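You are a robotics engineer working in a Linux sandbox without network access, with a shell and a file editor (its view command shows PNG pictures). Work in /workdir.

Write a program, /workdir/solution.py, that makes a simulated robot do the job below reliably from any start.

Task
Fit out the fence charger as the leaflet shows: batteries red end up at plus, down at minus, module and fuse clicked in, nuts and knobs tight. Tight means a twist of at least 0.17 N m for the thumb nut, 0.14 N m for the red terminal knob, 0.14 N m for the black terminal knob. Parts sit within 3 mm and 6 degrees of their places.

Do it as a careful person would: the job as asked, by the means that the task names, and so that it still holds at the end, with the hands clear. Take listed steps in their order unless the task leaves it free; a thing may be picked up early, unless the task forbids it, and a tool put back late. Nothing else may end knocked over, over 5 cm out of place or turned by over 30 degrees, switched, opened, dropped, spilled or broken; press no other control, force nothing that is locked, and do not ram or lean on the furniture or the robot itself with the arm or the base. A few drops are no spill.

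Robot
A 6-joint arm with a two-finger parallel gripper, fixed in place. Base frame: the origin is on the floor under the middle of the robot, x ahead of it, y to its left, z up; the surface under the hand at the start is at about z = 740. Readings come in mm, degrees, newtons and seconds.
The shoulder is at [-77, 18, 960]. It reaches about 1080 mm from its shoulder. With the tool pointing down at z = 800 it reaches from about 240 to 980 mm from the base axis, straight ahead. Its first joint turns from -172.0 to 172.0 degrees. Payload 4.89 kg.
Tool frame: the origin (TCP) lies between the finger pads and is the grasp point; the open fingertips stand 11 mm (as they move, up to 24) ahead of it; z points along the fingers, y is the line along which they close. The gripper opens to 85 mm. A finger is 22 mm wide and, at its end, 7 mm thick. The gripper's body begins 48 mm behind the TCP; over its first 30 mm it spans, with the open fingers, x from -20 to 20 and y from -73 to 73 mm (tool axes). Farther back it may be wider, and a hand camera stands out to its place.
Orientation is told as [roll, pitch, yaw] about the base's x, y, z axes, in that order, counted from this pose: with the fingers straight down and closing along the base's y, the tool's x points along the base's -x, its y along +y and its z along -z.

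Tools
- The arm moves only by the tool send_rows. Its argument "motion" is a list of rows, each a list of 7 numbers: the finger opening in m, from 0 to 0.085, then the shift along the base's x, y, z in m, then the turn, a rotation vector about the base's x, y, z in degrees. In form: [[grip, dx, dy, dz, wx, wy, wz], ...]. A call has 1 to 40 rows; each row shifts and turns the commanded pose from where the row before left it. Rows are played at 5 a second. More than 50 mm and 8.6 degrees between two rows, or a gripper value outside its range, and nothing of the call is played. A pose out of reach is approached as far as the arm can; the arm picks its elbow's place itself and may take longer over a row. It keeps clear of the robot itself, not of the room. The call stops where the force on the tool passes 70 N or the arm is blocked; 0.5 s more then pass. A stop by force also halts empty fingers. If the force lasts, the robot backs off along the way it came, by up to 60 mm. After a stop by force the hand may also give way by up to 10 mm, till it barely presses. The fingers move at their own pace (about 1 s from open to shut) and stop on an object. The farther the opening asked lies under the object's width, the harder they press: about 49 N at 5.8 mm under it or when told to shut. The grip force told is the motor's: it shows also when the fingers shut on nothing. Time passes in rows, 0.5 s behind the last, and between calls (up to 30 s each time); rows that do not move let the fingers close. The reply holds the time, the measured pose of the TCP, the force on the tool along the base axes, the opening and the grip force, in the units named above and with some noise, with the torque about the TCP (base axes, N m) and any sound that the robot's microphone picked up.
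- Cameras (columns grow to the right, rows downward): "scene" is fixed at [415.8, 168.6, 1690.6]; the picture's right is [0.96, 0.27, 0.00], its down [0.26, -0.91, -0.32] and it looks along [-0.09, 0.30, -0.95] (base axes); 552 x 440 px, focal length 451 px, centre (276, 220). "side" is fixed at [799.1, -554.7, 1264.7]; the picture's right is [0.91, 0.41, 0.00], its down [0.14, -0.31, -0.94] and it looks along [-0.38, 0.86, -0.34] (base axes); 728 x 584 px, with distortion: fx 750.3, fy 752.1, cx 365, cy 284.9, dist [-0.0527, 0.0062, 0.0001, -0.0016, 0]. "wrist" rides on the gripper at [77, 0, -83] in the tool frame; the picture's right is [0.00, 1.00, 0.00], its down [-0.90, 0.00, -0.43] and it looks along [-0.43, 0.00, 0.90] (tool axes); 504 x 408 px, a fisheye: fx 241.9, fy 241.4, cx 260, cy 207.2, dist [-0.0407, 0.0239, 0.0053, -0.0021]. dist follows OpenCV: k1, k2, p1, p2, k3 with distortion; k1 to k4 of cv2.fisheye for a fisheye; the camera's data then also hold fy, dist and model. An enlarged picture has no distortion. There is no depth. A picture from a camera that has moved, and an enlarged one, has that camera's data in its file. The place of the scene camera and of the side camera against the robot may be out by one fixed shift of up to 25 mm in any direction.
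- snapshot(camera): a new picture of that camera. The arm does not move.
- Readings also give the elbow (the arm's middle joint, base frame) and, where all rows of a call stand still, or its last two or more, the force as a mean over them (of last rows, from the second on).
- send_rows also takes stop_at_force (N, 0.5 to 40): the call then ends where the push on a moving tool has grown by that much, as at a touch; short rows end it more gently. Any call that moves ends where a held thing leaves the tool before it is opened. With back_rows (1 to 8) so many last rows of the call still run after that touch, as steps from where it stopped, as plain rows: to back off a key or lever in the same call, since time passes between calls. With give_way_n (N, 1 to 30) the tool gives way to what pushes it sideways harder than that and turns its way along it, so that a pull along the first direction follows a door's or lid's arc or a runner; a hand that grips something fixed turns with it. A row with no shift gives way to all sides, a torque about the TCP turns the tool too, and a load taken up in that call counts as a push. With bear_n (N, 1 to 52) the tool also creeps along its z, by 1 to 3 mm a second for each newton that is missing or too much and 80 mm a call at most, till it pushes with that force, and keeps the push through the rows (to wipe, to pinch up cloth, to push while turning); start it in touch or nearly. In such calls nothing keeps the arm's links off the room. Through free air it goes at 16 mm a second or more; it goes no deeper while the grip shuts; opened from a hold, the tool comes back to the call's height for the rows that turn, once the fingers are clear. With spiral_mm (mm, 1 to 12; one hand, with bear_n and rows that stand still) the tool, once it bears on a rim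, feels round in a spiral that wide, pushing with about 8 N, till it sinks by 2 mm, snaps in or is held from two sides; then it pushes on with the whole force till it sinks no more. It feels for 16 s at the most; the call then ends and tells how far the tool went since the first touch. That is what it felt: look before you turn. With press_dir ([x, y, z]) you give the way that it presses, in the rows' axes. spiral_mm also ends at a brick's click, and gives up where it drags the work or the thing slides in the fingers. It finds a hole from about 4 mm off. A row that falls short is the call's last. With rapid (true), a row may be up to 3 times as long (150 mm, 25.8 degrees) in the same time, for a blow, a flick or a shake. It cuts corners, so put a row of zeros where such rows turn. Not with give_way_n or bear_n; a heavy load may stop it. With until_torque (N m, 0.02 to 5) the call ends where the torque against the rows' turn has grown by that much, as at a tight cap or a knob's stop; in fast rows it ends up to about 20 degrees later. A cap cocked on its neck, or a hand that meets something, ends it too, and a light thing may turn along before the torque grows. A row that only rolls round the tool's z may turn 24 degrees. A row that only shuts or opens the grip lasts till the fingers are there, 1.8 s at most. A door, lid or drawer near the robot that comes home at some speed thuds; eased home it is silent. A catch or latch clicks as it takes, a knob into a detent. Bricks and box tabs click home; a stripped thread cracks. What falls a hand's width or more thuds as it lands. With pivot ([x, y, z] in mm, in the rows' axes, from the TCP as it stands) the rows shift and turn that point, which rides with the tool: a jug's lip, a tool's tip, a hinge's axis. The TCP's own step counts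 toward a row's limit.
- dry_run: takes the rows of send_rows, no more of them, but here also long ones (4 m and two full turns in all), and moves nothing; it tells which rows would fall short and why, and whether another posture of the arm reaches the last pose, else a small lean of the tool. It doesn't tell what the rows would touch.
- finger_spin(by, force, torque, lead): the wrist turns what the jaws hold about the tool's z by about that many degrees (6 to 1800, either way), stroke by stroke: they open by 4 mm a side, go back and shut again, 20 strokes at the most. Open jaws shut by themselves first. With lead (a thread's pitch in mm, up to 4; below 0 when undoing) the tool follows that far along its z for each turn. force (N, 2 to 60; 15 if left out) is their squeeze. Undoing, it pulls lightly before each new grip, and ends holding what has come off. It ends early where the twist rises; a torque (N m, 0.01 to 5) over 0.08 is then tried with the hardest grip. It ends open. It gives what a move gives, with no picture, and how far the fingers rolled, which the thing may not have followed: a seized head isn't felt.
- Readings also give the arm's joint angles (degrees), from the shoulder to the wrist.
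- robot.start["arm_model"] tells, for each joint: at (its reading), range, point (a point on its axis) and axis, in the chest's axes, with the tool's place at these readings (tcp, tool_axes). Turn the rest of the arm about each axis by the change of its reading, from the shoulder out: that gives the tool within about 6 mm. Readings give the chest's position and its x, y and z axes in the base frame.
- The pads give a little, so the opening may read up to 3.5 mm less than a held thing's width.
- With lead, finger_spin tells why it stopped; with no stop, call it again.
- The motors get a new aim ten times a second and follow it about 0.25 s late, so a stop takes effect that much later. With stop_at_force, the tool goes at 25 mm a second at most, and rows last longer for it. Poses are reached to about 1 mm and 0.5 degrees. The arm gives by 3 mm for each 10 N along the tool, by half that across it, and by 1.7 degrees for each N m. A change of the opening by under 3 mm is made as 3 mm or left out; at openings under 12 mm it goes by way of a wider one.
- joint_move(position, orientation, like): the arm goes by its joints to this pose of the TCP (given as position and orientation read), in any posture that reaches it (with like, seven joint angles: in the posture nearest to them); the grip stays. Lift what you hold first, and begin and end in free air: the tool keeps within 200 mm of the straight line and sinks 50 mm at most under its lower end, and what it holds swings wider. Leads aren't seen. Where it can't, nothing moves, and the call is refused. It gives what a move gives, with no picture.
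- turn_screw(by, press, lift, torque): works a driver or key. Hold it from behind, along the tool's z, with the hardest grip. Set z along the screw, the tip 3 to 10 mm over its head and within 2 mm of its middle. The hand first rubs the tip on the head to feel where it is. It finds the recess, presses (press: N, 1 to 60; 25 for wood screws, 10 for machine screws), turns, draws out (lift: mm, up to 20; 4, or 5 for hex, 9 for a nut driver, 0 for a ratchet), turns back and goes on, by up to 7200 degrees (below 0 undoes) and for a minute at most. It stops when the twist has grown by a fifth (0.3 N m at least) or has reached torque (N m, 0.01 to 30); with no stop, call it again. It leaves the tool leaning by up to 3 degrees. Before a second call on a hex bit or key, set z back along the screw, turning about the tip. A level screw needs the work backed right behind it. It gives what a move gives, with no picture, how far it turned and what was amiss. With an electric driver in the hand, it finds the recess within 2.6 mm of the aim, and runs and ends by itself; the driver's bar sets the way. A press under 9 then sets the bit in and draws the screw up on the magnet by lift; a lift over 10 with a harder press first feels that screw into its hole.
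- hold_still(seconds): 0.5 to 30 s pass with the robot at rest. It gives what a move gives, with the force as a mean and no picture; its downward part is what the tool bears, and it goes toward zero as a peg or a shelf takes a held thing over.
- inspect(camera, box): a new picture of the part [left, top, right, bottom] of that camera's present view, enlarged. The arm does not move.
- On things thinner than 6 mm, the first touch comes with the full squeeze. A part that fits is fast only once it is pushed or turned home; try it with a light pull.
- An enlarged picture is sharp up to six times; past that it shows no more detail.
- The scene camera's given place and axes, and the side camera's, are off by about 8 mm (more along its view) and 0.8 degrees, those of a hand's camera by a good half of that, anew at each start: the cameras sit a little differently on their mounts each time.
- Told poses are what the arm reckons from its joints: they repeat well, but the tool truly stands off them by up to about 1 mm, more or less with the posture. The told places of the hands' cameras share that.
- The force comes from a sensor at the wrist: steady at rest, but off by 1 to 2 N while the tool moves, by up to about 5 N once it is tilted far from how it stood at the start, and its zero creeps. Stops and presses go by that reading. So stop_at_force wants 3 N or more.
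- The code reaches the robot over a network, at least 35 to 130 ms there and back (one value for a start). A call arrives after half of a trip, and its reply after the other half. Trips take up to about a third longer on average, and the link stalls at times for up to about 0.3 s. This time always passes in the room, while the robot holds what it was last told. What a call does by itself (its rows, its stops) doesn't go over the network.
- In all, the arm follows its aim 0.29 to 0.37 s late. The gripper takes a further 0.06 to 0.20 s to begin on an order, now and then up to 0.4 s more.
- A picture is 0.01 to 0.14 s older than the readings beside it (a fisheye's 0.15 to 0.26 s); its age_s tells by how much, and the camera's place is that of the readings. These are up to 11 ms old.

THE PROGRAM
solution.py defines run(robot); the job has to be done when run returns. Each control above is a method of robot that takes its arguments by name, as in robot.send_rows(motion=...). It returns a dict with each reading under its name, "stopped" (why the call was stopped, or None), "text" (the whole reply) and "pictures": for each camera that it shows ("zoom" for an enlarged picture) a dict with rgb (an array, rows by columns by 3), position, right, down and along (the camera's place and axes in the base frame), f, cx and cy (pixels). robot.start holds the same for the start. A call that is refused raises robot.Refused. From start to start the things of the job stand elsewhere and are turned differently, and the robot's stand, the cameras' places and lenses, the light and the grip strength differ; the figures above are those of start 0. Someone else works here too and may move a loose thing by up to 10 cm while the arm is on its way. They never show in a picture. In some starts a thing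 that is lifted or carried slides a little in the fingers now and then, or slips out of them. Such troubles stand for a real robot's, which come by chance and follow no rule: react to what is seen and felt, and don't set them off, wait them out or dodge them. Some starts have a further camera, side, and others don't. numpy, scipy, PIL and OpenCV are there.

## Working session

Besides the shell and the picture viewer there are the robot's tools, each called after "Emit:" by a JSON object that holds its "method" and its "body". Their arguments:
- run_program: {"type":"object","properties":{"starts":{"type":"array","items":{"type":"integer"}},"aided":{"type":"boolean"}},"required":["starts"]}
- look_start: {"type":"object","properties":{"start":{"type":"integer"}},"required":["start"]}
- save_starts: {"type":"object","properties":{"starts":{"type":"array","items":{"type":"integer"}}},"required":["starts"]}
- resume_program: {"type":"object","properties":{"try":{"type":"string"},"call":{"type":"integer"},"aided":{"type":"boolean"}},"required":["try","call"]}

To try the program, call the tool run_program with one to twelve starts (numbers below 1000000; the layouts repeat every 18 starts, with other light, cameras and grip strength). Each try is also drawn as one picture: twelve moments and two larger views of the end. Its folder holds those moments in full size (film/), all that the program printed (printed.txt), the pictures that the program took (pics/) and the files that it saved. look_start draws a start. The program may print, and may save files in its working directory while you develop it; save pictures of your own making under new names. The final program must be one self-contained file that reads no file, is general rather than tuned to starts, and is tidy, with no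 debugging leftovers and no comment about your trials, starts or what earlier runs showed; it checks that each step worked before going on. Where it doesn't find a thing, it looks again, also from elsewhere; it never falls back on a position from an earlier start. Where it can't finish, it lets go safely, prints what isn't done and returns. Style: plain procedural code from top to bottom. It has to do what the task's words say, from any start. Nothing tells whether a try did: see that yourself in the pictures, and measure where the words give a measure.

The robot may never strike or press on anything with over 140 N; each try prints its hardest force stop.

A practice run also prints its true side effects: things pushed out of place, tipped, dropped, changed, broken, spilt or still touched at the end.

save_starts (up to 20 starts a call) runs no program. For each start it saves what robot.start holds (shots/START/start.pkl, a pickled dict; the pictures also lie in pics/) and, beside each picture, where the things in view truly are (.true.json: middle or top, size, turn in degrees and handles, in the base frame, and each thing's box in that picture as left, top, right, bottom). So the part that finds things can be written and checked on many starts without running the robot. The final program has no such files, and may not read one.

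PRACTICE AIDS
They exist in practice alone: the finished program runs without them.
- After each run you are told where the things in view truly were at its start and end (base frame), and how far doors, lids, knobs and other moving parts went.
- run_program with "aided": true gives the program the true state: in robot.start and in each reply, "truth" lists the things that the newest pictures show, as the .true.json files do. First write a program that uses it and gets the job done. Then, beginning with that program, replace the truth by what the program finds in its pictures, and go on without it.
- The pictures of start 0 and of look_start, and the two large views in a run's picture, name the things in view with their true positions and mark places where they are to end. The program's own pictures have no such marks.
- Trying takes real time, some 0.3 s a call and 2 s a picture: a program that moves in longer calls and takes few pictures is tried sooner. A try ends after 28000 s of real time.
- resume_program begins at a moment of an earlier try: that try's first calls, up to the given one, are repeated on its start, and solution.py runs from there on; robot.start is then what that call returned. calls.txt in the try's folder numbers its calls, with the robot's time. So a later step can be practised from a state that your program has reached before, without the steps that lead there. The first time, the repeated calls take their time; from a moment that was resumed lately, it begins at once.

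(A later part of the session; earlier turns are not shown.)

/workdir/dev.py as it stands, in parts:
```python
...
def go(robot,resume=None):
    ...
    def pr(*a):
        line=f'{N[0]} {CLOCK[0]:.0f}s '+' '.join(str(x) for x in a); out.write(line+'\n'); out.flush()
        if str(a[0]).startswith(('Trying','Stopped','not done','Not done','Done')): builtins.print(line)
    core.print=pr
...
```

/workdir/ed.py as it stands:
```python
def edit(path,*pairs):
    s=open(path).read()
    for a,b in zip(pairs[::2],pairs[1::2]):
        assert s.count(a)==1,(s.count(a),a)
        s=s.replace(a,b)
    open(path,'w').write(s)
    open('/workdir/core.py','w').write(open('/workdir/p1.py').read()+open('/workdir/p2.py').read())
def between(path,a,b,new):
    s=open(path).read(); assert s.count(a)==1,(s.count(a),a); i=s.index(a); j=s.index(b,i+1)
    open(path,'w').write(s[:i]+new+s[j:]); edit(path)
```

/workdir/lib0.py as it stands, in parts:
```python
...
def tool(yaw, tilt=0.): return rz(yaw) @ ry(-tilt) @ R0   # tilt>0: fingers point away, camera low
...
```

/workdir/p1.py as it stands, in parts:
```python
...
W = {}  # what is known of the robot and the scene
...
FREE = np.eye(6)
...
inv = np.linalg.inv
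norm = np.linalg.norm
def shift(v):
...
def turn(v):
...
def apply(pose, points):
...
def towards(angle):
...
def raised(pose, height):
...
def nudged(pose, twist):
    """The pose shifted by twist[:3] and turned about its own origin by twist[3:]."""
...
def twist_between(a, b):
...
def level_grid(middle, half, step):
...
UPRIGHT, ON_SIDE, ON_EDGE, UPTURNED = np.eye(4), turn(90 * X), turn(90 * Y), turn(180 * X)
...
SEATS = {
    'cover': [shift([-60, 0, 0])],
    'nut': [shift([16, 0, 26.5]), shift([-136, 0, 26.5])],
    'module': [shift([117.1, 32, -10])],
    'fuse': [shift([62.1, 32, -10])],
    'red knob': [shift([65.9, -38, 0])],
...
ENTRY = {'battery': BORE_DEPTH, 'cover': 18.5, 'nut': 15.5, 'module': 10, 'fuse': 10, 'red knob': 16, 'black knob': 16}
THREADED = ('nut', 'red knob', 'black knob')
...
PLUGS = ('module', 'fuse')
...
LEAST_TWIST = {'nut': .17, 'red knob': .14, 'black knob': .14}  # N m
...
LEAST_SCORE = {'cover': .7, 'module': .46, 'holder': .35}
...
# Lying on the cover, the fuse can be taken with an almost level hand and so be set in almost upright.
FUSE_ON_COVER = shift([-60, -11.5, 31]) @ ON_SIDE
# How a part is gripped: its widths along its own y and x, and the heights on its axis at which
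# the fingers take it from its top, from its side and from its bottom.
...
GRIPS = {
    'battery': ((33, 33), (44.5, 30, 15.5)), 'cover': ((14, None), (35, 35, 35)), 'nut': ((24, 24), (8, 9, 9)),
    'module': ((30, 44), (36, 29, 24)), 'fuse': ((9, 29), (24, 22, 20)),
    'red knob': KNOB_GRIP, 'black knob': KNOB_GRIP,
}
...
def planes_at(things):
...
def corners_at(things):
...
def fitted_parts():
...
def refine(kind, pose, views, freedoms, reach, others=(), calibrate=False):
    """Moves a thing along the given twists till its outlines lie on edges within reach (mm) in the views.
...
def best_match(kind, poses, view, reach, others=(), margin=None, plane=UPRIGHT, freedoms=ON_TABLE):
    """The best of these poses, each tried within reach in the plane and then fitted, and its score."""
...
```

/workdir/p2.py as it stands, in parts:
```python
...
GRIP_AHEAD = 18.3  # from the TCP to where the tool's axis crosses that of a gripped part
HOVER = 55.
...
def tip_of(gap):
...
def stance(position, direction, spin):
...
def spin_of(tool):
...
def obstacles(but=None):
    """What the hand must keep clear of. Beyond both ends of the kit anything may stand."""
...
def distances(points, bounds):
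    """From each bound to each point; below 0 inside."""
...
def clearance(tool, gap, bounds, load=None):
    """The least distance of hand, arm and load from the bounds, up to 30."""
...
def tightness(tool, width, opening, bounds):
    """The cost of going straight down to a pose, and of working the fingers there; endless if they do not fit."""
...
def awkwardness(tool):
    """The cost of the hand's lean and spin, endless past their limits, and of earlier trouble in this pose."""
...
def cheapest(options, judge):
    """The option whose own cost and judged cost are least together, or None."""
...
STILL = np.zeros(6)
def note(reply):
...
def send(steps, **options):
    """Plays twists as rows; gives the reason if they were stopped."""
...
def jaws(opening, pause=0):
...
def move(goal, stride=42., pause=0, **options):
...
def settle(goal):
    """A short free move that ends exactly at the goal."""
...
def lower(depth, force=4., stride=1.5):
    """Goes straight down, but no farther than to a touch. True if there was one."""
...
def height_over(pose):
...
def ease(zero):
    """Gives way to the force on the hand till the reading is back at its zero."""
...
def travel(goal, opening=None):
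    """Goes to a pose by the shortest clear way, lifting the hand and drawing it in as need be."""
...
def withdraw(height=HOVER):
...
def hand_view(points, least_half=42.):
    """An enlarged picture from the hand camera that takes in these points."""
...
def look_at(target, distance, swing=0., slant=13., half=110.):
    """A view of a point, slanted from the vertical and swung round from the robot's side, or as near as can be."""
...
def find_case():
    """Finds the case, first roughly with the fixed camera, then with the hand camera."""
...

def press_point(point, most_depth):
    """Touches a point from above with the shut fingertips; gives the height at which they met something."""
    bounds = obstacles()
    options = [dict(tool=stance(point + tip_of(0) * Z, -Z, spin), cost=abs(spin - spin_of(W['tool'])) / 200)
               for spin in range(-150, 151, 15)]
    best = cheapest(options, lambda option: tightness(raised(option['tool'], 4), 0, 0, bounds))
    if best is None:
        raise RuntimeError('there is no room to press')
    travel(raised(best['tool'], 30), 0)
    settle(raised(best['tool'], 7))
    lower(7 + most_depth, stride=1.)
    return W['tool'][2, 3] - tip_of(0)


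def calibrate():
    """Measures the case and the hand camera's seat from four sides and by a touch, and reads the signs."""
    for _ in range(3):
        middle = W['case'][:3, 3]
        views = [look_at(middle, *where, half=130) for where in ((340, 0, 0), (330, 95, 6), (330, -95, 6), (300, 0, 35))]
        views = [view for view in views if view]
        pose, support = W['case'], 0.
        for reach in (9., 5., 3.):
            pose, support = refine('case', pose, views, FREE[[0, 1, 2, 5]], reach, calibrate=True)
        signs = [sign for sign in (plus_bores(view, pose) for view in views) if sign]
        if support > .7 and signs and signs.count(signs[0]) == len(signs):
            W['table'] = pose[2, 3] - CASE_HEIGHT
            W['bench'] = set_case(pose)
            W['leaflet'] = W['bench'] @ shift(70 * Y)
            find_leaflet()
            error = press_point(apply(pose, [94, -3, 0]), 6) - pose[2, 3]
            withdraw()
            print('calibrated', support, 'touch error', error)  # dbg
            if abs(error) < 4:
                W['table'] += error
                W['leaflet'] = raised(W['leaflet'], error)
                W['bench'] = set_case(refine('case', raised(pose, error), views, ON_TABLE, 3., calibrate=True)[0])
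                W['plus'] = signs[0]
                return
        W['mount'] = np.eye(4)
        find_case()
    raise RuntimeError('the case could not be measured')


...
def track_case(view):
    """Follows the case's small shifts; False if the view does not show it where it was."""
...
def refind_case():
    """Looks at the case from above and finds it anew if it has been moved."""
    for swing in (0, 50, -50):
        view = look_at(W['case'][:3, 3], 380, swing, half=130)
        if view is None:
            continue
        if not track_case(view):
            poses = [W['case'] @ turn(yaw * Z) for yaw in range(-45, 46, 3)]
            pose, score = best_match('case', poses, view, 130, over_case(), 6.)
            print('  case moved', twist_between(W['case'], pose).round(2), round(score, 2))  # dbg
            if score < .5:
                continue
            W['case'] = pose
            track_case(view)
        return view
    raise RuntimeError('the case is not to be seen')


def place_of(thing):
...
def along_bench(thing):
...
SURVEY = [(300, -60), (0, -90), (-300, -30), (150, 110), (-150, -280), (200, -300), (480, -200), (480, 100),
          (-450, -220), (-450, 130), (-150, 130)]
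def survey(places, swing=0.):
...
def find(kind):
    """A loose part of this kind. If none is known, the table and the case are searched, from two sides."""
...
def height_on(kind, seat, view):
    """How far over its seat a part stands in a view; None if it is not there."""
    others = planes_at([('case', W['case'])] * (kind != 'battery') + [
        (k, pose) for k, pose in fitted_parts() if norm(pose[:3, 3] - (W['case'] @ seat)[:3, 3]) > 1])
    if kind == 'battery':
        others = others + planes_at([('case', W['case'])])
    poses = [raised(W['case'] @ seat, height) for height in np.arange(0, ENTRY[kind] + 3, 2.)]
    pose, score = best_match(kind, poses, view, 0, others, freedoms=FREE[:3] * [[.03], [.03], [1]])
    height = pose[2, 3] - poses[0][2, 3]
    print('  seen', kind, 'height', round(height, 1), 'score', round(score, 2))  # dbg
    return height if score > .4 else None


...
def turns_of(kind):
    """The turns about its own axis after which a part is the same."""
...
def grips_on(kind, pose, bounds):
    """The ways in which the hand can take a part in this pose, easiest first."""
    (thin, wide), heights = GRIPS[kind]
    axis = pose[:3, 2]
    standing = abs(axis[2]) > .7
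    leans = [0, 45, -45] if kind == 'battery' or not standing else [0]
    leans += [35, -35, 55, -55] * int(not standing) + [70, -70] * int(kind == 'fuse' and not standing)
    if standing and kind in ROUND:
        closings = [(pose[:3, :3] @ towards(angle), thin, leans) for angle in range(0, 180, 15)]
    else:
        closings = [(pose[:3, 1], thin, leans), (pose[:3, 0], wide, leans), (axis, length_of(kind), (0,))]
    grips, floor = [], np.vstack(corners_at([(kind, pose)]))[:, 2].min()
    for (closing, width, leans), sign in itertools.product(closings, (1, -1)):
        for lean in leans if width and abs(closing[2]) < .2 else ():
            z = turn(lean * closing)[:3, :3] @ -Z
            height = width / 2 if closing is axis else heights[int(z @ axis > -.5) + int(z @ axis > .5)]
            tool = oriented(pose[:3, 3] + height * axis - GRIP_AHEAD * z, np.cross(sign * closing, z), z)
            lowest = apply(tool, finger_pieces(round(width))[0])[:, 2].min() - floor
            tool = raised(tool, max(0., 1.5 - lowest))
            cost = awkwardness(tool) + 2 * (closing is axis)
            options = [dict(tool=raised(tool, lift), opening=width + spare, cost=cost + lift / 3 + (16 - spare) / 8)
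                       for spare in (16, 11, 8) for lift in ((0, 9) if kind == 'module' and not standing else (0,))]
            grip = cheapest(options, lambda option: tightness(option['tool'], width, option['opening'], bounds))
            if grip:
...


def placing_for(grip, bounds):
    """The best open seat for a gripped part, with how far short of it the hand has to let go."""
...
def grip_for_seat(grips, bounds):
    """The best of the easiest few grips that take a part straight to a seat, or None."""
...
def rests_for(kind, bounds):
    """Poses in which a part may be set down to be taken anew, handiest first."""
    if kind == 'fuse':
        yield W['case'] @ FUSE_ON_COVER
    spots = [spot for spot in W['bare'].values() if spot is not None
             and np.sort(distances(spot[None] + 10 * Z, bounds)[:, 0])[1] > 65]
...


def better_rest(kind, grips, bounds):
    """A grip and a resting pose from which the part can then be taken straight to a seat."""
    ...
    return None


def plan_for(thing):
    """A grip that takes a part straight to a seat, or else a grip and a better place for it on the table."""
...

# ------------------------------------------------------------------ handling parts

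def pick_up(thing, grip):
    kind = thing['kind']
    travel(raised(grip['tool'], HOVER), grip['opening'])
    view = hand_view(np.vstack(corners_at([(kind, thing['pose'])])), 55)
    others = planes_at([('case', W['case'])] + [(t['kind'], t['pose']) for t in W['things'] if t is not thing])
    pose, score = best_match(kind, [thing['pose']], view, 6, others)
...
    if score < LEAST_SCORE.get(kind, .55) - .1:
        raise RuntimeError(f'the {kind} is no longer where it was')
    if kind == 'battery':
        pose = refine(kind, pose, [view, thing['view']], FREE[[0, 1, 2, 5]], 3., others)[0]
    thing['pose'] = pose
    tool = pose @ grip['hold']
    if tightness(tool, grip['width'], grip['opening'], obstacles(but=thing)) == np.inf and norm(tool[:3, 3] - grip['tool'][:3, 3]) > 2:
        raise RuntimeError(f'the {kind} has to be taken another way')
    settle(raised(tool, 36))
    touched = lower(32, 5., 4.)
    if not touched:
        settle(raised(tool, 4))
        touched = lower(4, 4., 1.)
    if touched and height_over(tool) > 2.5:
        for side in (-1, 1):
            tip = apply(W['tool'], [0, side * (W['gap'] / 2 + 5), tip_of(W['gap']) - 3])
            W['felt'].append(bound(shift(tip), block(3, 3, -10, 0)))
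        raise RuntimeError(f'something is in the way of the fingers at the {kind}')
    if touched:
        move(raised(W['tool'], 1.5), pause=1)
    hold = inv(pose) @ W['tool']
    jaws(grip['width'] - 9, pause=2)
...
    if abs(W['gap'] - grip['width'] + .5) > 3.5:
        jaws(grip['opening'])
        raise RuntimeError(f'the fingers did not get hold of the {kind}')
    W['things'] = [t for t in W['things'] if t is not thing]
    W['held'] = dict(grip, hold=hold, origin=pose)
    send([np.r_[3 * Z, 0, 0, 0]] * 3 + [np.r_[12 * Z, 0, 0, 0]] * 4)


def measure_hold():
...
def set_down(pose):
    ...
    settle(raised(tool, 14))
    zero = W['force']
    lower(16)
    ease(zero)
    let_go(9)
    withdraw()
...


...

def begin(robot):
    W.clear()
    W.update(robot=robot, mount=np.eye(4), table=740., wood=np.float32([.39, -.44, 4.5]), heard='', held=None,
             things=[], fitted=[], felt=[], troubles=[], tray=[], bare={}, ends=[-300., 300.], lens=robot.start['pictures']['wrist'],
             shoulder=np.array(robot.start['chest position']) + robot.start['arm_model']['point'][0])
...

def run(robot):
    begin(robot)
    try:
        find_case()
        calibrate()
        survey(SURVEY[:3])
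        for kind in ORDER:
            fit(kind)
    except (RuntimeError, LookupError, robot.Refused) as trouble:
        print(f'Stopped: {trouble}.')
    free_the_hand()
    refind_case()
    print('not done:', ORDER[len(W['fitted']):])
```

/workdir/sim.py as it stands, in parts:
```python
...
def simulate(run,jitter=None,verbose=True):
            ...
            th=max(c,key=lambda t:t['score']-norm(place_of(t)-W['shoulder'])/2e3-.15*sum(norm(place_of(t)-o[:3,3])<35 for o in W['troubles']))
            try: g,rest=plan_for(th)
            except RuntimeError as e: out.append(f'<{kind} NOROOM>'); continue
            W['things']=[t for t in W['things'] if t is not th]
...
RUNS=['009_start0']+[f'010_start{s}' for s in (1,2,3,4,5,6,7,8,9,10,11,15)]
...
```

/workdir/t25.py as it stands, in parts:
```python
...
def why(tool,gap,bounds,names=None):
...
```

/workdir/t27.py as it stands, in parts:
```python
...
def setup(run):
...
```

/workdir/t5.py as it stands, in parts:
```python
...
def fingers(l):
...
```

```bash
cd /workdir && python - <<'E'
from ed import *
edit('p1.py',"FUSE_ON_COVER = shift([-60, -11.5, 31]) @ ON_SIDE\n","FUSE_ON_COVER = [shift([-60, -33, 31]) @ turn(yaw * Z) @ ON_SIDE @ shift(-21 * Z) for yaw in (0, 25, -25, 45, -45)]\n")
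edit('p2.py',"        yield W['case'] @ FUSE_ON_COVER\n","        yield from W['case'] @ FUSE_ON_COVER\n")
between('p2.py',"# ------------------------------------------------------------------ handling parts","def begin(robot):",'''# ------------------------------------------------------------------ handling parts

def pick_up(thing, grip):
    kind, W['aim'] = thing['kind'], grip['tool']
    travel(raised(grip['tool'], HOVER), grip['opening'])
    view = hand_view(np.vstack(corners_at([(kind, thing['pose'])])), 55)
    others = planes_at([('case', W['case'])] + [(t['kind'], t['pose']) for t in W['things'] if t is not thing])
    pose, score = best_match(kind, [thing['pose']], view, 6, others)
    print('  close look', twist_between(thing['pose'], pose).round(1), round(score, 2))  # dbg
    if score < LEAST_SCORE.get(kind, .55) - .1:
        raise RuntimeError(f'the {kind} is no longer where it was')
    if kind == 'battery':
        pose = refine(kind, pose, [view, thing['view']], FREE[[0, 1, 2, 5]], 3., others)[0]
    thing['pose'], tool = pose, pose @ grip['hold']
    moved = norm(tool[:3, 3] - grip['tool'][:3, 3]) > 2
    if moved and tightness(tool, grip['width'], grip['opening'], obstacles(but=thing)) == np.inf:
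        raise RuntimeError(f'the {kind} has to be taken another way')
    settle(raised(tool, 36))
    touched = lower(32, 5., 4.)
    if not touched:
        settle(raised(tool, 4))
        touched = lower(4, 4., 1.)
    if touched and height_over(tool) > 2.5:
        raise RuntimeError(f'something is in the way of the fingers at the {kind}')
    if touched:
        move(raised(W['tool'], 1.5), pause=1)
    hold = inv(pose) @ W['tool']
    jaws(grip['width'] - 9, pause=2)
    print('  gripped', kind, 'gap', W['gap'], 'force', W['force'].round(1), 'touched', touched)  # dbg
    if abs(W['gap'] - grip['width'] + .5) > 3.5:
        jaws(grip['opening'])
        raise RuntimeError(f'the fingers did not get hold of the {kind}')
    W['things'] = [t for t in W['things'] if t is not thing]
    W['held'] = dict(grip, hold=hold, origin=pose)
    send([3 * FREE[2]] * 3 + [12 * FREE[2]] * 4)


def measure_hold():
    """Measures how the held part sits between the fingers."""
    held = W['held']
    kind, expected = held['kind'], W['tool'] @ inv(held['hold'])
    x, y, z = W['tool'][:3, :3].T
    pinch, none = apply(W['tool'], GRIP_AHEAD * Z), np.zeros(3)
    view = hand_view(np.vstack(corners_at([(kind, expected)])))
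    freedoms = np.array([np.r_[.15 * x, none], np.r_[.15 * z, none], np.r_[.05 * y, none],
                         np.r_[.2 * np.radians(np.cross(y, expected[:3, 3] - pinch)), .2 * y], np.r_[none, .05 * z]])
    pose, support = refine(kind, expected, [view], freedoms, 2.5)
    if support < .8:
        poses = [shift(pinch) @ turn(angle * y) @ shift(-pinch) @ expected for angle in range(-40, 41, 5)]
        other = best_match(kind, poses, view, 10, plane=W['tool'] @ ON_SIDE, freedoms=freedoms)[0]
        other, other_support = refine(kind, other, [view], freedoms, 1.5)
        if other_support > support + .1:
            pose, support = other, other_support
    print('  hold', (inv(W['tool']) @ pose)[:3, 3].round(1) - inv(held['hold'])[:3, 3].round(1), (W['tool'][:3, :3].T @ twist_between(expected, pose)[3:]).round(1), round(support, 2))  # dbg
    if support > .4:
        held['hold'] = inv(pose) @ W['tool']


def let_go(spare):
    width, W['held'] = W['held']['width'], None
    jaws(width + spare, pause=1)


def set_down(pose):
    """Sets the held part down in this pose."""
    kind = W['held']['kind']
    travel(raised(pose @ W['held']['hold'], HOVER))
    measure_hold()
    settle(raised(pose @ W['held']['hold'], 14))
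    zero = W['force']
    lower(17)
    ease(zero)
    let_go(9)
    withdraw()
    W['things'].append(dict(kind=kind, pose=pose, score=1.2, view=None))


def line_up():
    """Carries the held part over an open seat and measures both there; gives the placing."""
    kind, case_checked = W['held']['kind'], False
    for _ in range(5):
        placing = placing_for(W['held'], obstacles())
        if placing is None:
            raise RuntimeError(f'the {kind} cannot reach its seat in this grip')
        W['aim'], seated = placing['tool'], W['case'] @ placing['seat']
        above = raised(seated @ W['held']['hold'], ENTRY[kind] + 45)
        aside = -125 * W['bench'][:3, 1] * (kind == 'cover')  # the cover would hide the case
        travel(shift(aside) @ above)
        around = level_grid(np.r_[seated[:2, 3], W['case'][2, 3]], 70, 140).reshape(-1, 3)
        if not track_case(hand_view(around)) and not case_checked:
            refind_case()
            case_checked = True
            continue
        if aside.any():
            travel(above)
        before = W['held']['hold']
        measure_hold()
        change = twist_between(before, W['held']['hold'])
        if norm(change[:3]) < 5 and norm(change[3:]) < 6:
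            return placing
    raise RuntimeError(f'the {kind} does not sit still in the fingers')


def push(force, zero, most_depth):
    """Pushes down step by step to a click, a force or a depth; gives how far it went on after it first bore."""
    start, bearing = W['tool'], None
    for _ in range(18):
        pressure = W['force'][2] - zero[2]
        if bearing is None and pressure > 3:
            bearing = W['tool']
        if 'snap' in W['heard'] or pressure > force or -height_over(start) > most_depth:
            break
        send([-1.1 * FREE[2]] * 2 + [STILL] * 2)
        print('    push', round(-height_over(start), 1), (W['force'] - zero).round(1), W['heard'])  # dbg
    advance = -height_over(start if bearing is None else bearing)
    ease(zero)
    return advance


# Where a part is tried, as distance and direction from the seat's middle, and with which multiple of the usual push.
TRIALS = ([(0, 0, 1)] + [(1.5, angle, 1) for angle in (90, 270, 0, 180)] + [(0, 0, 1.8)]
          + [(2.1, angle, 1.3) for angle in range(45, 360, 90)] + [(3.2, angle, 1.3) for angle in range(0, 360, 45)])


def feel_in(placing):
    """Lowers the held part into or onto its seat. Where it lands on the rim, it is tried round about."""
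    kind, entry = W['held']['kind'], ENTRY[W['held']['kind']]
    for number, (radius, angle, harder) in enumerate(TRIALS):
        goal = W['case'] @ shift(radius * towards(angle)) @ placing['seat'] @ W['held']['hold']
        settle(raised(goal, entry + 3.5))
        zero = W['force']
        lower(entry + 3.5 - placing['short'], 4.5 * (1 if kind in PLUGS else harder))
        inside = height_over(goal) < entry - 3
        if kind in PLUGS and not inside:  # a socket resists from its mouth on, but gives way
            inside = push(15 * harder, zero, 4.5) > 2.2
        print('  try', number, 'in by', round(entry - height_over(goal), 1), inside, 'force', (W['force'] - zero).round(1), 'off', twist_between(goal, W['tool'])[:2].round(1), W['heard'])  # dbg
        if inside:
            return goal, zero
        move(raised(W['tool'], 6), pause=2)
        if number % 3 == 0:
            measure_hold()
    raise RuntimeError(f'the {kind} does not go onto its seat')


def put_in():
    """Takes the held part to a seat and lets it go there; gives the seat."""
    kind, placing = W['held']['kind'], line_up()
    W['heard'] = ''
    goal, zero = feel_in(placing)
    if kind in PLUGS:
        push(46., zero, height_over(goal) - (placing['short'] or -3))
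    elif kind not in THREADED:
        for _ in range(3):
            left = height_over(goal) - placing['short']
            if left > 1.5:
                ease(zero)
                lower(left, 8.)
                print('  again', round(height_over(goal) - placing['short'], 1), (W['force'] - zero).round(1))  # dbg
    ease(zero)
    let_go(8 if kind in THREADED else 6)
    if kind not in THREADED:
        withdraw()
    return placing['seat']


# ------------------------------------------------------------------ making parts fast

def press_home(kind, seat, height):
    """Presses on a part's top with the fingertips; gives how far over its seat it then is."""
    seated = W['case'] @ seat
    top = np.vstack(corners_at([(kind, seated)]))[:, 2].max()
    zero = press_point(np.r_[seated[:2, 3], top + height], height + 4)
    push(50. if kind in PLUGS else 25., zero, height + 4)
    left = W['tool'][2, 3] - tip_of(0) - top
    withdraw()
    print('  pressed', kind, round(left, 1), W['heard'])  # dbg
    return left


def roll(angle, step=24., **options):
    count = int(np.ceil(abs(angle) / step))
    return send([np.r_[0, 0, 0, angle / count * W['tool'][:3, 2]]] * count + [STILL], **options)


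def tighten(kind, first, last):
    """Turns on in small steps with the hardest grip; gives the greatest twist reached."""
    width, wanted = GRIPS[kind][0][0], LEAST_TWIST[kind] + .11
    if spin_of(W['tool']) > last - 70:
        roll(max(first, last - 90) - spin_of(W['tool']))
    rest = np.mean([note(W['robot'].hold_still(seconds=.5))['wrist_torque'][2] for _ in range(2)])
    jaws(width - 9, pause=1)
    twists = [0.]
    while max(twists) < wanted and max(twists[-6:]) + (len(twists) < 7) > .06 and spin_of(W['tool']) < last - 3:
        roll(5. if twists[-1] < .15 else 2.5)
        twists.append(W['twist'] - rest)
        print('    tighten', round(spin_of(W['tool']), 1), round(twists[-1], 3), W['gap'], W['heard'])  # dbg
        if sum(twist > wanted - .05 for twist in twists) > 3:
            break
    jaws(width + 8, pause=1)
    return max(twists)


def screw_home(kind, seat):
    """Runs a nut or knob down its thread, stroke by stroke, and tightens it. False if it is not on its stud."""
    width = GRIPS[kind][0][0]
    place = (W['case'] @ seat)[:3, 3] + ((3.5 if kind == 'nut' else 6.) + tip_of(width)) * Z
    bounds = obstacles()
    free = [spin for spin in range(-160, 161, 10) if clearance(stance(place, -Z, spin), width + 9, bounds) > 2.5]
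    arc = max(np.split(free, np.flatnonzero(np.diff(free) > 10) + 1), key=len)
    if len(arc) < 5:
        raise RuntimeError(f'there is no room to turn the {kind}')
    first, last = arc[0] + 4, arc[-1] - 4
    W['opening'] = width + 9.
    if W['tool'][2, 2] > -.99 or norm(W['tool'][:3, 3] - place) > 20 or not first <= spin_of(W['tool']) <= last:
        withdraw(40)
        travel(stance(place + 45 * Z, -Z, first))
    settle(stance(np.r_[place[:2], W['tool'][2, 3]], -Z, spin_of(W['tool'])))
    if lower(W['tool'][2, 3] - place[2], 5., 4.):
        raise RuntimeError(f'something is in the way of the fingers at the {kind}')
    turned = 0.  # dbg
    for _ in range(int(3600 / (last - first)) + 2):
        if spin_of(W['tool']) > first + 5:
            roll(first - spin_of(W['tool']))
        if norm(W['tool'][:3, 3] - place) > 1.3:
            settle(stance(place, -Z, spin_of(W['tool'])))
        zero, rest, begun = W['force'], W['twist'], spin_of(W['tool'])  # dbg
        jaws(width - 5)
        if W['squeeze'] < 10 or W['gap'] < width - 3.5:
            break
        stopped = roll(last - spin_of(W['tool']), until_torque=.1)
        turned += spin_of(W['tool']) - begun  # dbg
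        print('  stroke', round(turned), 'twist', round(W['twist'] - rest, 3), 'force', (W['force'] - zero).round(1), 'gap', W['gap'], (stopped or '')[:40], W['heard'])  # dbg
        jaws(width + 8)
        if 'torque' in (stopped or '') and tighten(kind, first, last) > LEAST_TWIST[kind] + .06:
            print('  screwed', kind, round(turned))  # dbg
            withdraw()
            return True
    jaws(width + 8)
    withdraw()
    return False


def make_fast(kind, seat):
    """Sees to it that a part which was let go at its seat is home. False if it is not there."""
    if kind in THREADED:
        return screw_home(kind, seat)
    if kind in PLUGS and 'snap' in W['heard']:
        return True
    corners = np.vstack(corners_at([(kind, W['case'] @ seat)]))
    height = height_on(kind, seat, hand_view(corners, 60))
    for swing in (0, 60, -60):
        if height is None:
            height = height_on(kind, seat, look_at(corners.mean(0), 220, swing, 25, 70))
    if height is None:
        return False
    if kind in PLUGS or height > 2.5:
        height = press_home(kind, seat, ENTRY[kind] if kind in PLUGS else height)
    if height > 2.5 and 'snap' not in W['heard']:
        raise RuntimeError(f'the {kind} stands {height:.0f} mm over its seat')
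    return height > -3


# ------------------------------------------------------------------ the job

ORDER = ['battery'] * 6 + ['cover', 'nut', 'nut', 'module', 'fuse', 'red knob', 'black knob']


def missing():
    kinds = list(ORDER)
    for kind, _ in W['fitted']:
        kinds.remove(kind)
    return kinds


def free_the_hand():
    """Lifts the hand clear and puts a held part back where it came from."""
    if W['tool'][2, 3] < W['table'] + 150:
        if not W['held'] and W['opening'] < W['gap'] - 2:
            jaws(W['gap'] + 8)
        withdraw()
    if W['held']:
        set_down(W['held']['origin'])


def fetch(kind):
    """Gets a part of this kind into the hand, in a grip that takes it to a seat."""
    for _ in range(4):
        thing = find(kind)
        grip, rest = plan_for(thing)
        print(kind, 'at', place_of(thing).round(), round(thing['score'], 2), 'grip', grip['width'], grip['opening'], round(grip['cost'], 1), 'lean', round(np.degrees(np.arccos(min(1, -grip['tool'][2, 2])))), 'rest', rest is not None)  # dbg
        pick_up(thing, grip)
        if rest is None:
            return
        W['aim'] = rest @ grip['hold']
        set_down(rest)
    raise RuntimeError(f'the {kind} cannot be taken in a fitting grip')


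def fit(kind):
    """Fits one part of this kind, starting afresh whenever something goes amiss."""
    seat = None
    for attempt in range(8):
        W['aim'] = None
        try:
            if attempt:
                free_the_hand()
                refind_case()
            if seat is None:
                fetch(kind)
                seat = put_in()
            if make_fast(kind, seat):
                W['fitted'].append((kind, seat))
                print('fitted', kind)  # dbg
                return
            seat = None
            raise RuntimeError(f'the {kind} is not on its seat')
        except (RuntimeError, W['robot'].Refused) as trouble:
            print(f'Trying again: {trouble}.')
            W['troubles'] += [W['aim']] * (W['aim'] is not None)
    raise LookupError(f'the {kind} could not be fitted')


def review_batteries():
    """Strikes from the list any battery that is not seen in its bore the right way up."""
    doubtful = [seat for _, seat in W['fitted']]
    for swing in (0, 60, -60):
        if doubtful:
            view = look_at(apply(W['case'], SEATS['cover'][0][:3, 3]), 260, swing, 10, 100)
            doubtful = [seat for seat in doubtful if height_on('battery', seat, view) is None]
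    W['fitted'] = [(kind, seat) for kind, seat in W['fitted'] if not any(seat is other for other in doubtful)]


''')
s=open('p2.py').read(); i=s.index("def run(robot):")
open('p2.py','w').write(s[:i]+'''def run(robot):
    begin(robot)
    try:
        find_case()
        calibrate()
        survey(SURVEY[:3])
        for _ in range(2 * len(ORDER)):
            if missing()[:1] == ['cover']:
                review_batteries()
            if missing():
                fit(missing()[0])
    except (RuntimeError, LookupError, robot.Refused) as trouble:
        print(f'Stopped: {trouble}.')
    try:
        free_the_hand()
        if W['case'][2, 3] > 0:
            look_at(W['case'][:3, 3], 380)
    except (RuntimeError, robot.Refused) as trouble:
        print(f'The hand stays where it is: {trouble}.')
    print('Not done: ' + ', '.join(missing()) if missing() else 'Done: the fence charger is fitted out.')
''')
edit('p2.py','''def press_point(point, most_depth):
    """Touches a point from above with the shut fingertips; gives the height at which they met something."""''','''def press_point(point, most_depth):
    """Touches a point from above with the shut fingertips; gives the force read just before."""''',
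"""    lower(7 + most_depth, stride=1.)
    return W['tool'][2, 3] - tip_of(0)
""","""    zero = W['force']
    lower(7 + most_depth, stride=1.)
    return zero
""","""            error = press_point(apply(pose, [94, -3, 0]), 6) - pose[2, 3]
""","""            press_point(apply(pose, [94, -3, 0]), 6)
            error = height_over(pose) - tip_of(0)
""","""    others = planes_at([('case', W['case'])] * (kind != 'battery') + [
        (k, pose) for k, pose in fitted_parts() if norm(pose[:3, 3] - (W['case'] @ seat)[:3, 3]) > 1])
    if kind == 'battery':
        others = others + planes_at([('case', W['case'])])
""","""    if view is None:
        return None
    others = planes_at([('case', W['case'])] + [(k, W['case'] @ other) for k, other in W['fitted'] if other is not seat])
""","troubles=[],","troubles=[], aim=None,")
E
python sim.py | cut -c1-330; python -m pyflakes core.py 2>/dev/null | head
```

```text
009_start0 2s module: lean 35 spin 62 c2.2 > lean 55 spin -10 c0.0; fuse: lean 0 spin 65 c0.3 > lean 0 spin 84 c0.4;
010_start1 2s module: lean 0 spin 2 c0.0 > lean 0 spin -54 c0.3; (fuse moved: lean 0 spin -115 to [127. 585.] lean 0 spin -14) fuse: lean 45 spin -15 c0.1 > lean 45 spin -146 c7.0;
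010_start2 2s module: lean 0 spin -4 c0.0 > lean 0 spin 6 c0.0; (fuse moved: lean 0 spin 73 to [279. 695.] lean 0 spin 22) fuse: lean 70 spin 13 c0.6 > lean 20 spin 9 c8.9;
010_start3 2s module: lean 0 spin -10 c0.4 > lean 0 spin -9 c0.0; (fuse moved: lean 0 spin 114 to [343. 674.] lean 0 spin 6) fuse: lean 70 spin 3 c0.1 > lean 20 spin -4 c9.5;
010_start4 2s (battery moved: lean 0 spin -65 to [135. 548.] lean 0 spin -105) (module moved: lean 0 spin -100 to [149. 592.] lean 0 spin -44) module: lean 35 spin 128 c0.8 > lean 55 spin -3 c0.0; fuse: lean 0 spin 79 c0.4 > lean 0 spin -89 c0.4;
010_start5 2s (battery moved: lean 0 spin 29 to [405. 458.] lean 0 spin -14) (module moved: lean 0 spin -108 to [400. 475.] lean 0 spin -44) module: lean 35 spin 127 c0.8 > lean 55 spin 5 c0.2; fuse: lean 35 spin 123 c0.8 > lean 55 spin 0 c5.8;
010_start6 2s module: lean 45 spin 145 c2.4 > lean 45 spin -13 c0.1; (fuse moved: lean 0 spin -59 to [591. 260.] lean 0 spin 5) fuse: lean 70 spin 3 c0.2 > lean 20 spin -6 c9.5;
010_start7 7s (battery moved: lean 0 spin -67 to [224. 559.] lean 0 spin -104) module: lean 35 spin 96 c4.0 > lean 55 spin 2 c0.1; <fuse NOROOM> <fuse NOROOM> <fuse NOROOM> <fuse NOROOM> <fuse NOROOM> <fuse NOROOM> FAILED fuse
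010_start8 2s module: lean 0 spin -6 c0.0 > lean 0 spin 23 c0.1; fuse: lean 35 spin 144 c0.7 > lean 55 spin 16 c6.2;
010_start9 3s (module moved: lean 0 spin 93 to [351. 517.] lean 0 spin -44) module: lean 35 spin 127 c0.8 > lean 55 spin -11 c0.1; (fuse moved: lean 35 spin -5 to [445. 648.] lean 35 spin -50) fuse: lean 70 spin 145 c1.7 > lean 20 spin -10 c9.8;
010_start10 2s module: lean 0 spin -11 c0.1 > lean 0 spin 20 c0.1; fuse: lean 55 spin 134 c0.8 > lean 35 spin 16 c6.0;
010_start11 2s module: lean 35 spin -148 c1.1 > lean 55 spin -13 c0.1; fuse: lean 0 spin 77 c0.4 > lean 0 spin 78 c0.4;
010_start15 2s (module moved: lean 0 spin -10 to [134. 575.] lean 0 spin 46) module: lean 35 spin 126 c0.8 > lean 55 spin -10 c0.0; (fuse moved: lean 0 spin -61 to [277. 637.] lean 0 spin 4) fuse: lean 70 spin 2 c0.1 > lean 20 spin -5 c9.6;
```

```bash
cd /workdir && cat > t29.py <<'E'
from t27 import *
setup('010_start7'); th=[t for t in W['things'] if t['kind']=='fuse'][0]
print(th['pose'],th['score'],place_of(th),[(t['kind'],place_of(t).round()) for t in W['things'] if t['kind']!='battery'],W['ends'],along_bench(th))
W['things']=[t for t in W['things'] if 'knob' in t['kind'] or t['kind']=='holder']; W['fitted']=[(k,s) for k in('cover','nut','module') for s in SEATS[k]]; b=obstacles()
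print([(g['width'],round(g['cost'],1)) for g in grips_on('fuse',th['pose'],b)])
for pose in W['case']@FUSE_ON_COVER:
    for g in grips_on('fuse',pose,b):
        lean=np.degrees(np.arccos(-g['tool'][2,2]))
        if lean>60:
          for t in turns_of('fuse'):
            p=W['case']@SEATS['fuse'][0]@t@g['hold']
            if abs(spin_of(p))<163 and p[2,2]<-.8: print(round(lean),round(spin_of(g['tool'])),'>',round(spin_of(p)),round(awkwardness(p),1),why(p,29,b),'|',why(p,35,b),'|',why(raised(p,4),35,b))
E
python t29.py
```

```text
[[ -0.73  -0.     0.69 566.01]
 [  0.69  -0.     0.73 431.16]
 [  0.     1.     0.   744.74]
 [  0.     0.     0.     1.  ]] 0.960408958906136 [580.44 446.42 744.74] [('cover', array([581., 289., 753.])), ('module', array([667., 616., 755.])), ('fuse', array([580., 446., 745.])), ('nut', array([279., 613., 749.])), ('nut', array([221., 657., 749.])), ('red knob', array([348., 526., 757.])), ('black knob', array([398., 429., 757.])), ('holder', array([548., 502., 748.]))] [-300.0, np.float64(434.36879115072827)] 319.7916794382265
[(np.float64(32.0), np.float64(2.4)), (np.float64(32.0), np.float64(2.5)), (29, np.float64(5.3)), (29, np.float64(5.3)), (29, np.float64(6.0)), (29, np.float64(6.0))]
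70 9 > 6 3.3 ball0-b11[44. 30. 38.] 40.2 finger-b11[44. 30. 38.] 4.5 | ball0-b11[44. 30. 38.] 40.2 finger-b11[44. 30. 38.] 1.5 | ball0-b11[44. 30. 38.] 43.8 finger-b11[44. 30. 38.] 1.5
70 -4 > 6 3.3 ball0-b11[44. 30. 38.] 40.2 finger-b11[44. 30. 38.] 4.5 | ball0-b11[44. 30. 38.] 40.2 finger-b11[44. 30. 38.] 1.5 | ball0-b11[44. 30. 38.] 43.8 finger-b11[44. 30. 38.] 1.5
70 27 > 6 3.3 ball0-b11[44. 30. 38.] 40.2 finger-b11[44. 30. 38.] 4.5 | ball0-b11[44. 30. 38.] 40.2 finger-b11[44. 30. 38.] 1.5 | ball0-b11[44. 30. 38.] 43.8 finger-b11[44. 30. 38.] 1.5
70 -153 > 7 0.1 ball4-b7[24. 24. 10.] 33.5 finger-b7[24. 24. 10.] 1.0 | ball4-b7[24. 24. 10.] 33.5 finger-b7[24. 24. 10.] 0.6 | ball4-b7[24. 24. 10.] 37.3 finger-b7[24. 24. 10.] 0.9
70 -17 > 6 3.3 ball0-b11[44. 30. 38.] 40.2 finger-b11[44. 30. 38.] 4.5 | ball0-b11[44. 30. 38.] 40.2 finger-b11[44. 30. 38.] 1.5 | ball0-b11[44. 30. 38.] 43.8 finger-b11[44. 30. 38.] 1.5
70 61 > 6 3.3 ball0-b11[44. 30. 38.] 40.2 finger-b11[44. 30. 38.] 4.5 | ball0-b11[44. 30. 38.] 40.2 finger-b11[44. 30. 38.] 1.5 | ball0-b11[44. 30. 38.] 43.8 finger-b11[44. 30. 38.] 1.5
70 -119 > 7 0.1 ball4-b7[24. 24. 10.] 33.5 finger-b7[24. 24. 10.] 1.0 | ball4-b7[24. 24. 10.] 33.5 finger-b7[24. 24. 10.] 0.6 | ball4-b7[24. 24. 10.] 37.3 finger-b7[24. 24. 10.] 0.9
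```

```bash
cd /workdir && python - <<'E'
from ed import *
edit('p1.py',"((9, 29), (24, 22, 20))","((9, 29), (25.5, 22, 20))")
between('p2.py',"def better_rest(kind, grips, bounds):","# ------------------------------------------------------------------ handling parts",'''def ways_to_set_down(kind, grips, bounds):
    """For each resting pose that can be reached, the best grip and the pose that it gives the part."""
    for pose in rests_for(kind, bounds):
        options = [dict(grip=grip, pose=pose @ own_turn, tool=pose @ own_turn @ grip['hold'])
                   for grip in grips for own_turn in turns_of(kind)]
        options = [dict(option, cost=option['grip']['cost'] + awkwardness(option['tool']))
                   for option in options if abs(option['tool'][2, 1]) < .1]
        best = cheapest(options, lambda o: tightness(o['tool'], o['grip']['width'], o['grip']['width'] + 9, bounds))
        if best:
            yield best['grip'], best['pose']


def plan_for(thing):
    """A grip that takes a part straight to a seat, or else a grip and a better place from which to take it."""
    kind, bounds = thing['kind'], obstacles(but=thing)
    grips = grips_on(kind, thing['pose'], bounds)
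    direct = grip_for_seat(grips, bounds)
    if direct and (direct['cost'] < grips[0]['cost'] + 4 or kind not in PLUGS):
        return direct, None
    plans = [(direct, None)] if direct else []
    for grip, rest in ways_to_set_down(kind, grips, bounds):
        askew = (nudged(rest, by * FREE[5]) for by in (-5, 5))
        if all(grip_for_seat(grips_on(kind, pose, bounds), bounds) for pose in askew):
            return grip, rest
        plans.append((grip, rest))
    if not plans:
        W['troubles'].append(shift(place_of(thing)))
        raise RuntimeError(f'there is no room to grip the {kind}')
    return plans[0]


''')
E
cat > t30.py <<'E'
from sim import *
simulate('010_start7'); simulate('010_start9')
rng=np.random.default_rng(int(sys.argv[1]))
def jitter():
    # move two or three loose parts by up to 10 cm to free places
    for t in rng.choice([t for t in W['things'] if t['kind']!='holder'],4,replace=False):
        for _ in range(50):
            p=nudged(t['pose'],np.r_[towards(rng.uniform(0,360))*rng.uniform(30,100),0,0,rng.uniform(-40,40)])
            if t['kind']=='battery': p[2,3]=W['table']+16.5
            if t['kind'] in PLUGS and abs(p[2,2])>.7: break
            pts=np.vstack(corners_at([(t['kind'],p)])); b=obstacles(but=t); b=[c[:-1] for c in b]
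            if t['kind']=='cover': pts=apply(p,level_grid(np.zeros(3),86,8.6).reshape(-1,3)*[1,.535,1]+5*Z)
            if distances(pts,b).min()>6: t['pose']=p; break
for k in range(2):
  for r in RUNS:
    t0=time.time(); o=simulate(r,jitter,False); bad=[x for x in o if 'NOROOM' in x or 'FAILED' in x]
    print(r,round(time.time()-t0),sum('moved' in x for x in o),sorted(set(bad)))
E
python t30.py 1 | cut -c1-420
```

```text
010_start7 3s (battery moved: lean 0 spin -67 to [224. 559.] lean 0 spin -104) module: lean 35 spin 96 c4.0 > lean 55 spin 2 c0.1; (fuse moved: lean 0 spin 73 to [226. 566.] lean 0 spin -104) (fuse moved: lean 35 spin -16 to [349. 738.] lean 35 spin 44) fuse: lean 70 spin -152 c2.0 > lean 20 spin 7 c9.8;
010_start9 3s (module moved: lean 0 spin 93 to [351. 517.] lean 0 spin -44) module: lean 35 spin 127 c0.8 > lean 55 spin -11 c0.1; (fuse moved: lean 35 spin -5 to [445. 648.] lean 35 spin -51) fuse: lean 70 spin 145 c1.3 > lean 20 spin -10 c9.8;
009_start0 2 0 []
010_start1 2 1 []
010_start2 2 1 ['<battery NOROOM>', 'FAILED battery']
010_start3 2 1 ['<battery NOROOM>', 'FAILED battery']
010_start4 2 2 []
010_start5 2 2 []
010_start6 2 1 ['<battery NOROOM>', 'FAILED battery']
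010_start7 3 4 []
010_start8 2 0 ['<battery NOROOM>', 'FAILED battery']
010_start9 3 2 []
010_start10 2 0 []
010_start11 2 0 ['<battery NOROOM>', 'FAILED battery']
010_start15 2 2 []
009_start0 2 0 []
010_start1 2 1 ['<battery NOROOM>', 'FAILED battery']
010_start2 2 1 ['<battery NOROOM>', 'FAILED battery']
010_start3 2 2 []
010_start4 2 2 ['<battery NOROOM>', 'FAILED battery']
010_start5 2 2 []
010_start6 2 2 []
010_start7 3 3 ['<battery NOROOM>', 'FAILED battery']
010_start8 2 0 []
010_start9 3 3 ['<battery NOROOM>', 'FAILED battery']
010_start10 2 0 []
010_start11 2 0 []
010_start15 2 2 ['<battery NOROOM>', 'FAILED battery']
```

```bash
cd /workdir && python - <<'E'
from ed import *
edit('sim.py',"            try: g,rest=plan_for(th)\n            except RuntimeError as e: out.append(f'<{kind} NOROOM>'); continue","""            W['ends']=[min(W['ends'][0],along_bench(th)),max(W['ends'][1],along_bench(th))]
            try: g,rest=plan_for(th)
            except RuntimeError as e: out.append(f'<{kind} NOROOM {apply(inv(W["bench"]),place_of(th)).round()} leaf {apply(inv(W["leaflet"]),place_of(th)).round()} grips {len(grips_on(kind,th["pose"],obstacles(but=th)))}>'); continue""")
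E
python t30.py 1 | tail -26 | grep NOROOM | cut -c1-300; python t30.py 2 | tail -26 | grep NOROOM | cut -c1-300
```

```text
010_start11 2 0 ['<battery NOROOM [-411.   63.   16.] leaf [-512. -114.   17.] grips 0>', 'FAILED battery']
010_start2 1 1 ['<battery NOROOM [-415.  104.   16.] leaf [-527.  -46.   16.] grips 0>', 'FAILED battery']
010_start4 2 2 ['<battery NOROOM [-388.   21.   16.] leaf [-441. -134.   16.] grips 0>', 'FAILED battery']
010_start8 2 0 ['<nut NOROOM [ 86. -80.   9.] leaf [ -31. -230.    9.] grips 0>', 'FAILED nut']
010_start9 3 2 ['<battery NOROOM [-169.  132.   16.] leaf [-127.  -54.   17.] grips 0>', '<black knob NOROOM [ 66. -82.  17.] leaf [  98. -277.   17.] grips 0>', 'FAILED battery', 'FAILED black knob']
```

```bash
cd /workdir && python - <<'E'
from ed import *
edit('p2.py',"""    leans = [0, 45, -45] if kind == 'battery' or not standing else [0]
    leans += [35, -35, 55, -55] * int(not standing) + [70, -70] * int(kind == 'fuse' and not standing)
""","""    leans = [45 if kind == 'battery' else 25] if standing else [35, 45, 55] + [70] * (kind == 'fuse')
    leans = [0] + leans + [-lean for lean in leans]
""","            cost = awkwardness(tool) + 2 * (closing is axis)\n","            cost = awkwardness(tool) + 2 * (closing is axis) + 3 * (abs(lean) == 25)\n")
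edit('dev.py',"if str(a[0]).startswith(('Trying','Stopped','not done','Not done','Done')): builtins.print(line)","if str(a[0]).startswith(('Trying','Stopped','The hand','Not done','Done')) and (ECHO.append(1) or len(ECHO)<5 or not str(a[0]).startswith('Trying')): builtins.print(line)","LOG=[];","LOG=[]; ECHO=[];")
E
python t30.py 2 | cut -c1-300 | grep -E "NOROOM|fuse"; cat > solution.py <<'E'
import sys; sys.path.insert(0,'/workdir')
import dev
def run(robot): dev.go(robot)
E
```

```text
010_start7 3s (battery moved: lean 0 spin -67 to [224. 559.] lean 0 spin -104) module: lean 35 spin 96 c4.0 > lean 55 spin 2 c0.1; (fuse moved: lean 0 spin 73 to [226. 566.] lean 0 spin -104) (fuse moved: lean 35 spin -16 to [349. 738.] lean 35 spin 44) fuse: lean 70 spin -152 c2.0 > lean 20 spin 7 
010_start9 3s (module moved: lean 0 spin 93 to [351. 517.] lean 0 spin -44) module: lean 35 spin 127 c0.8 > lean 55 spin -11 c0.1; (fuse moved: lean 35 spin -5 to [445. 648.] lean 35 spin -51) fuse: lean 70 spin 145 c1.3 > lean 20 spin -10 c9.8;
010_start9 3 2 ['<battery NOROOM [-169.  132.   16.] leaf [-127.  -54.   17.] grips 0>', 'FAILED battery']
```

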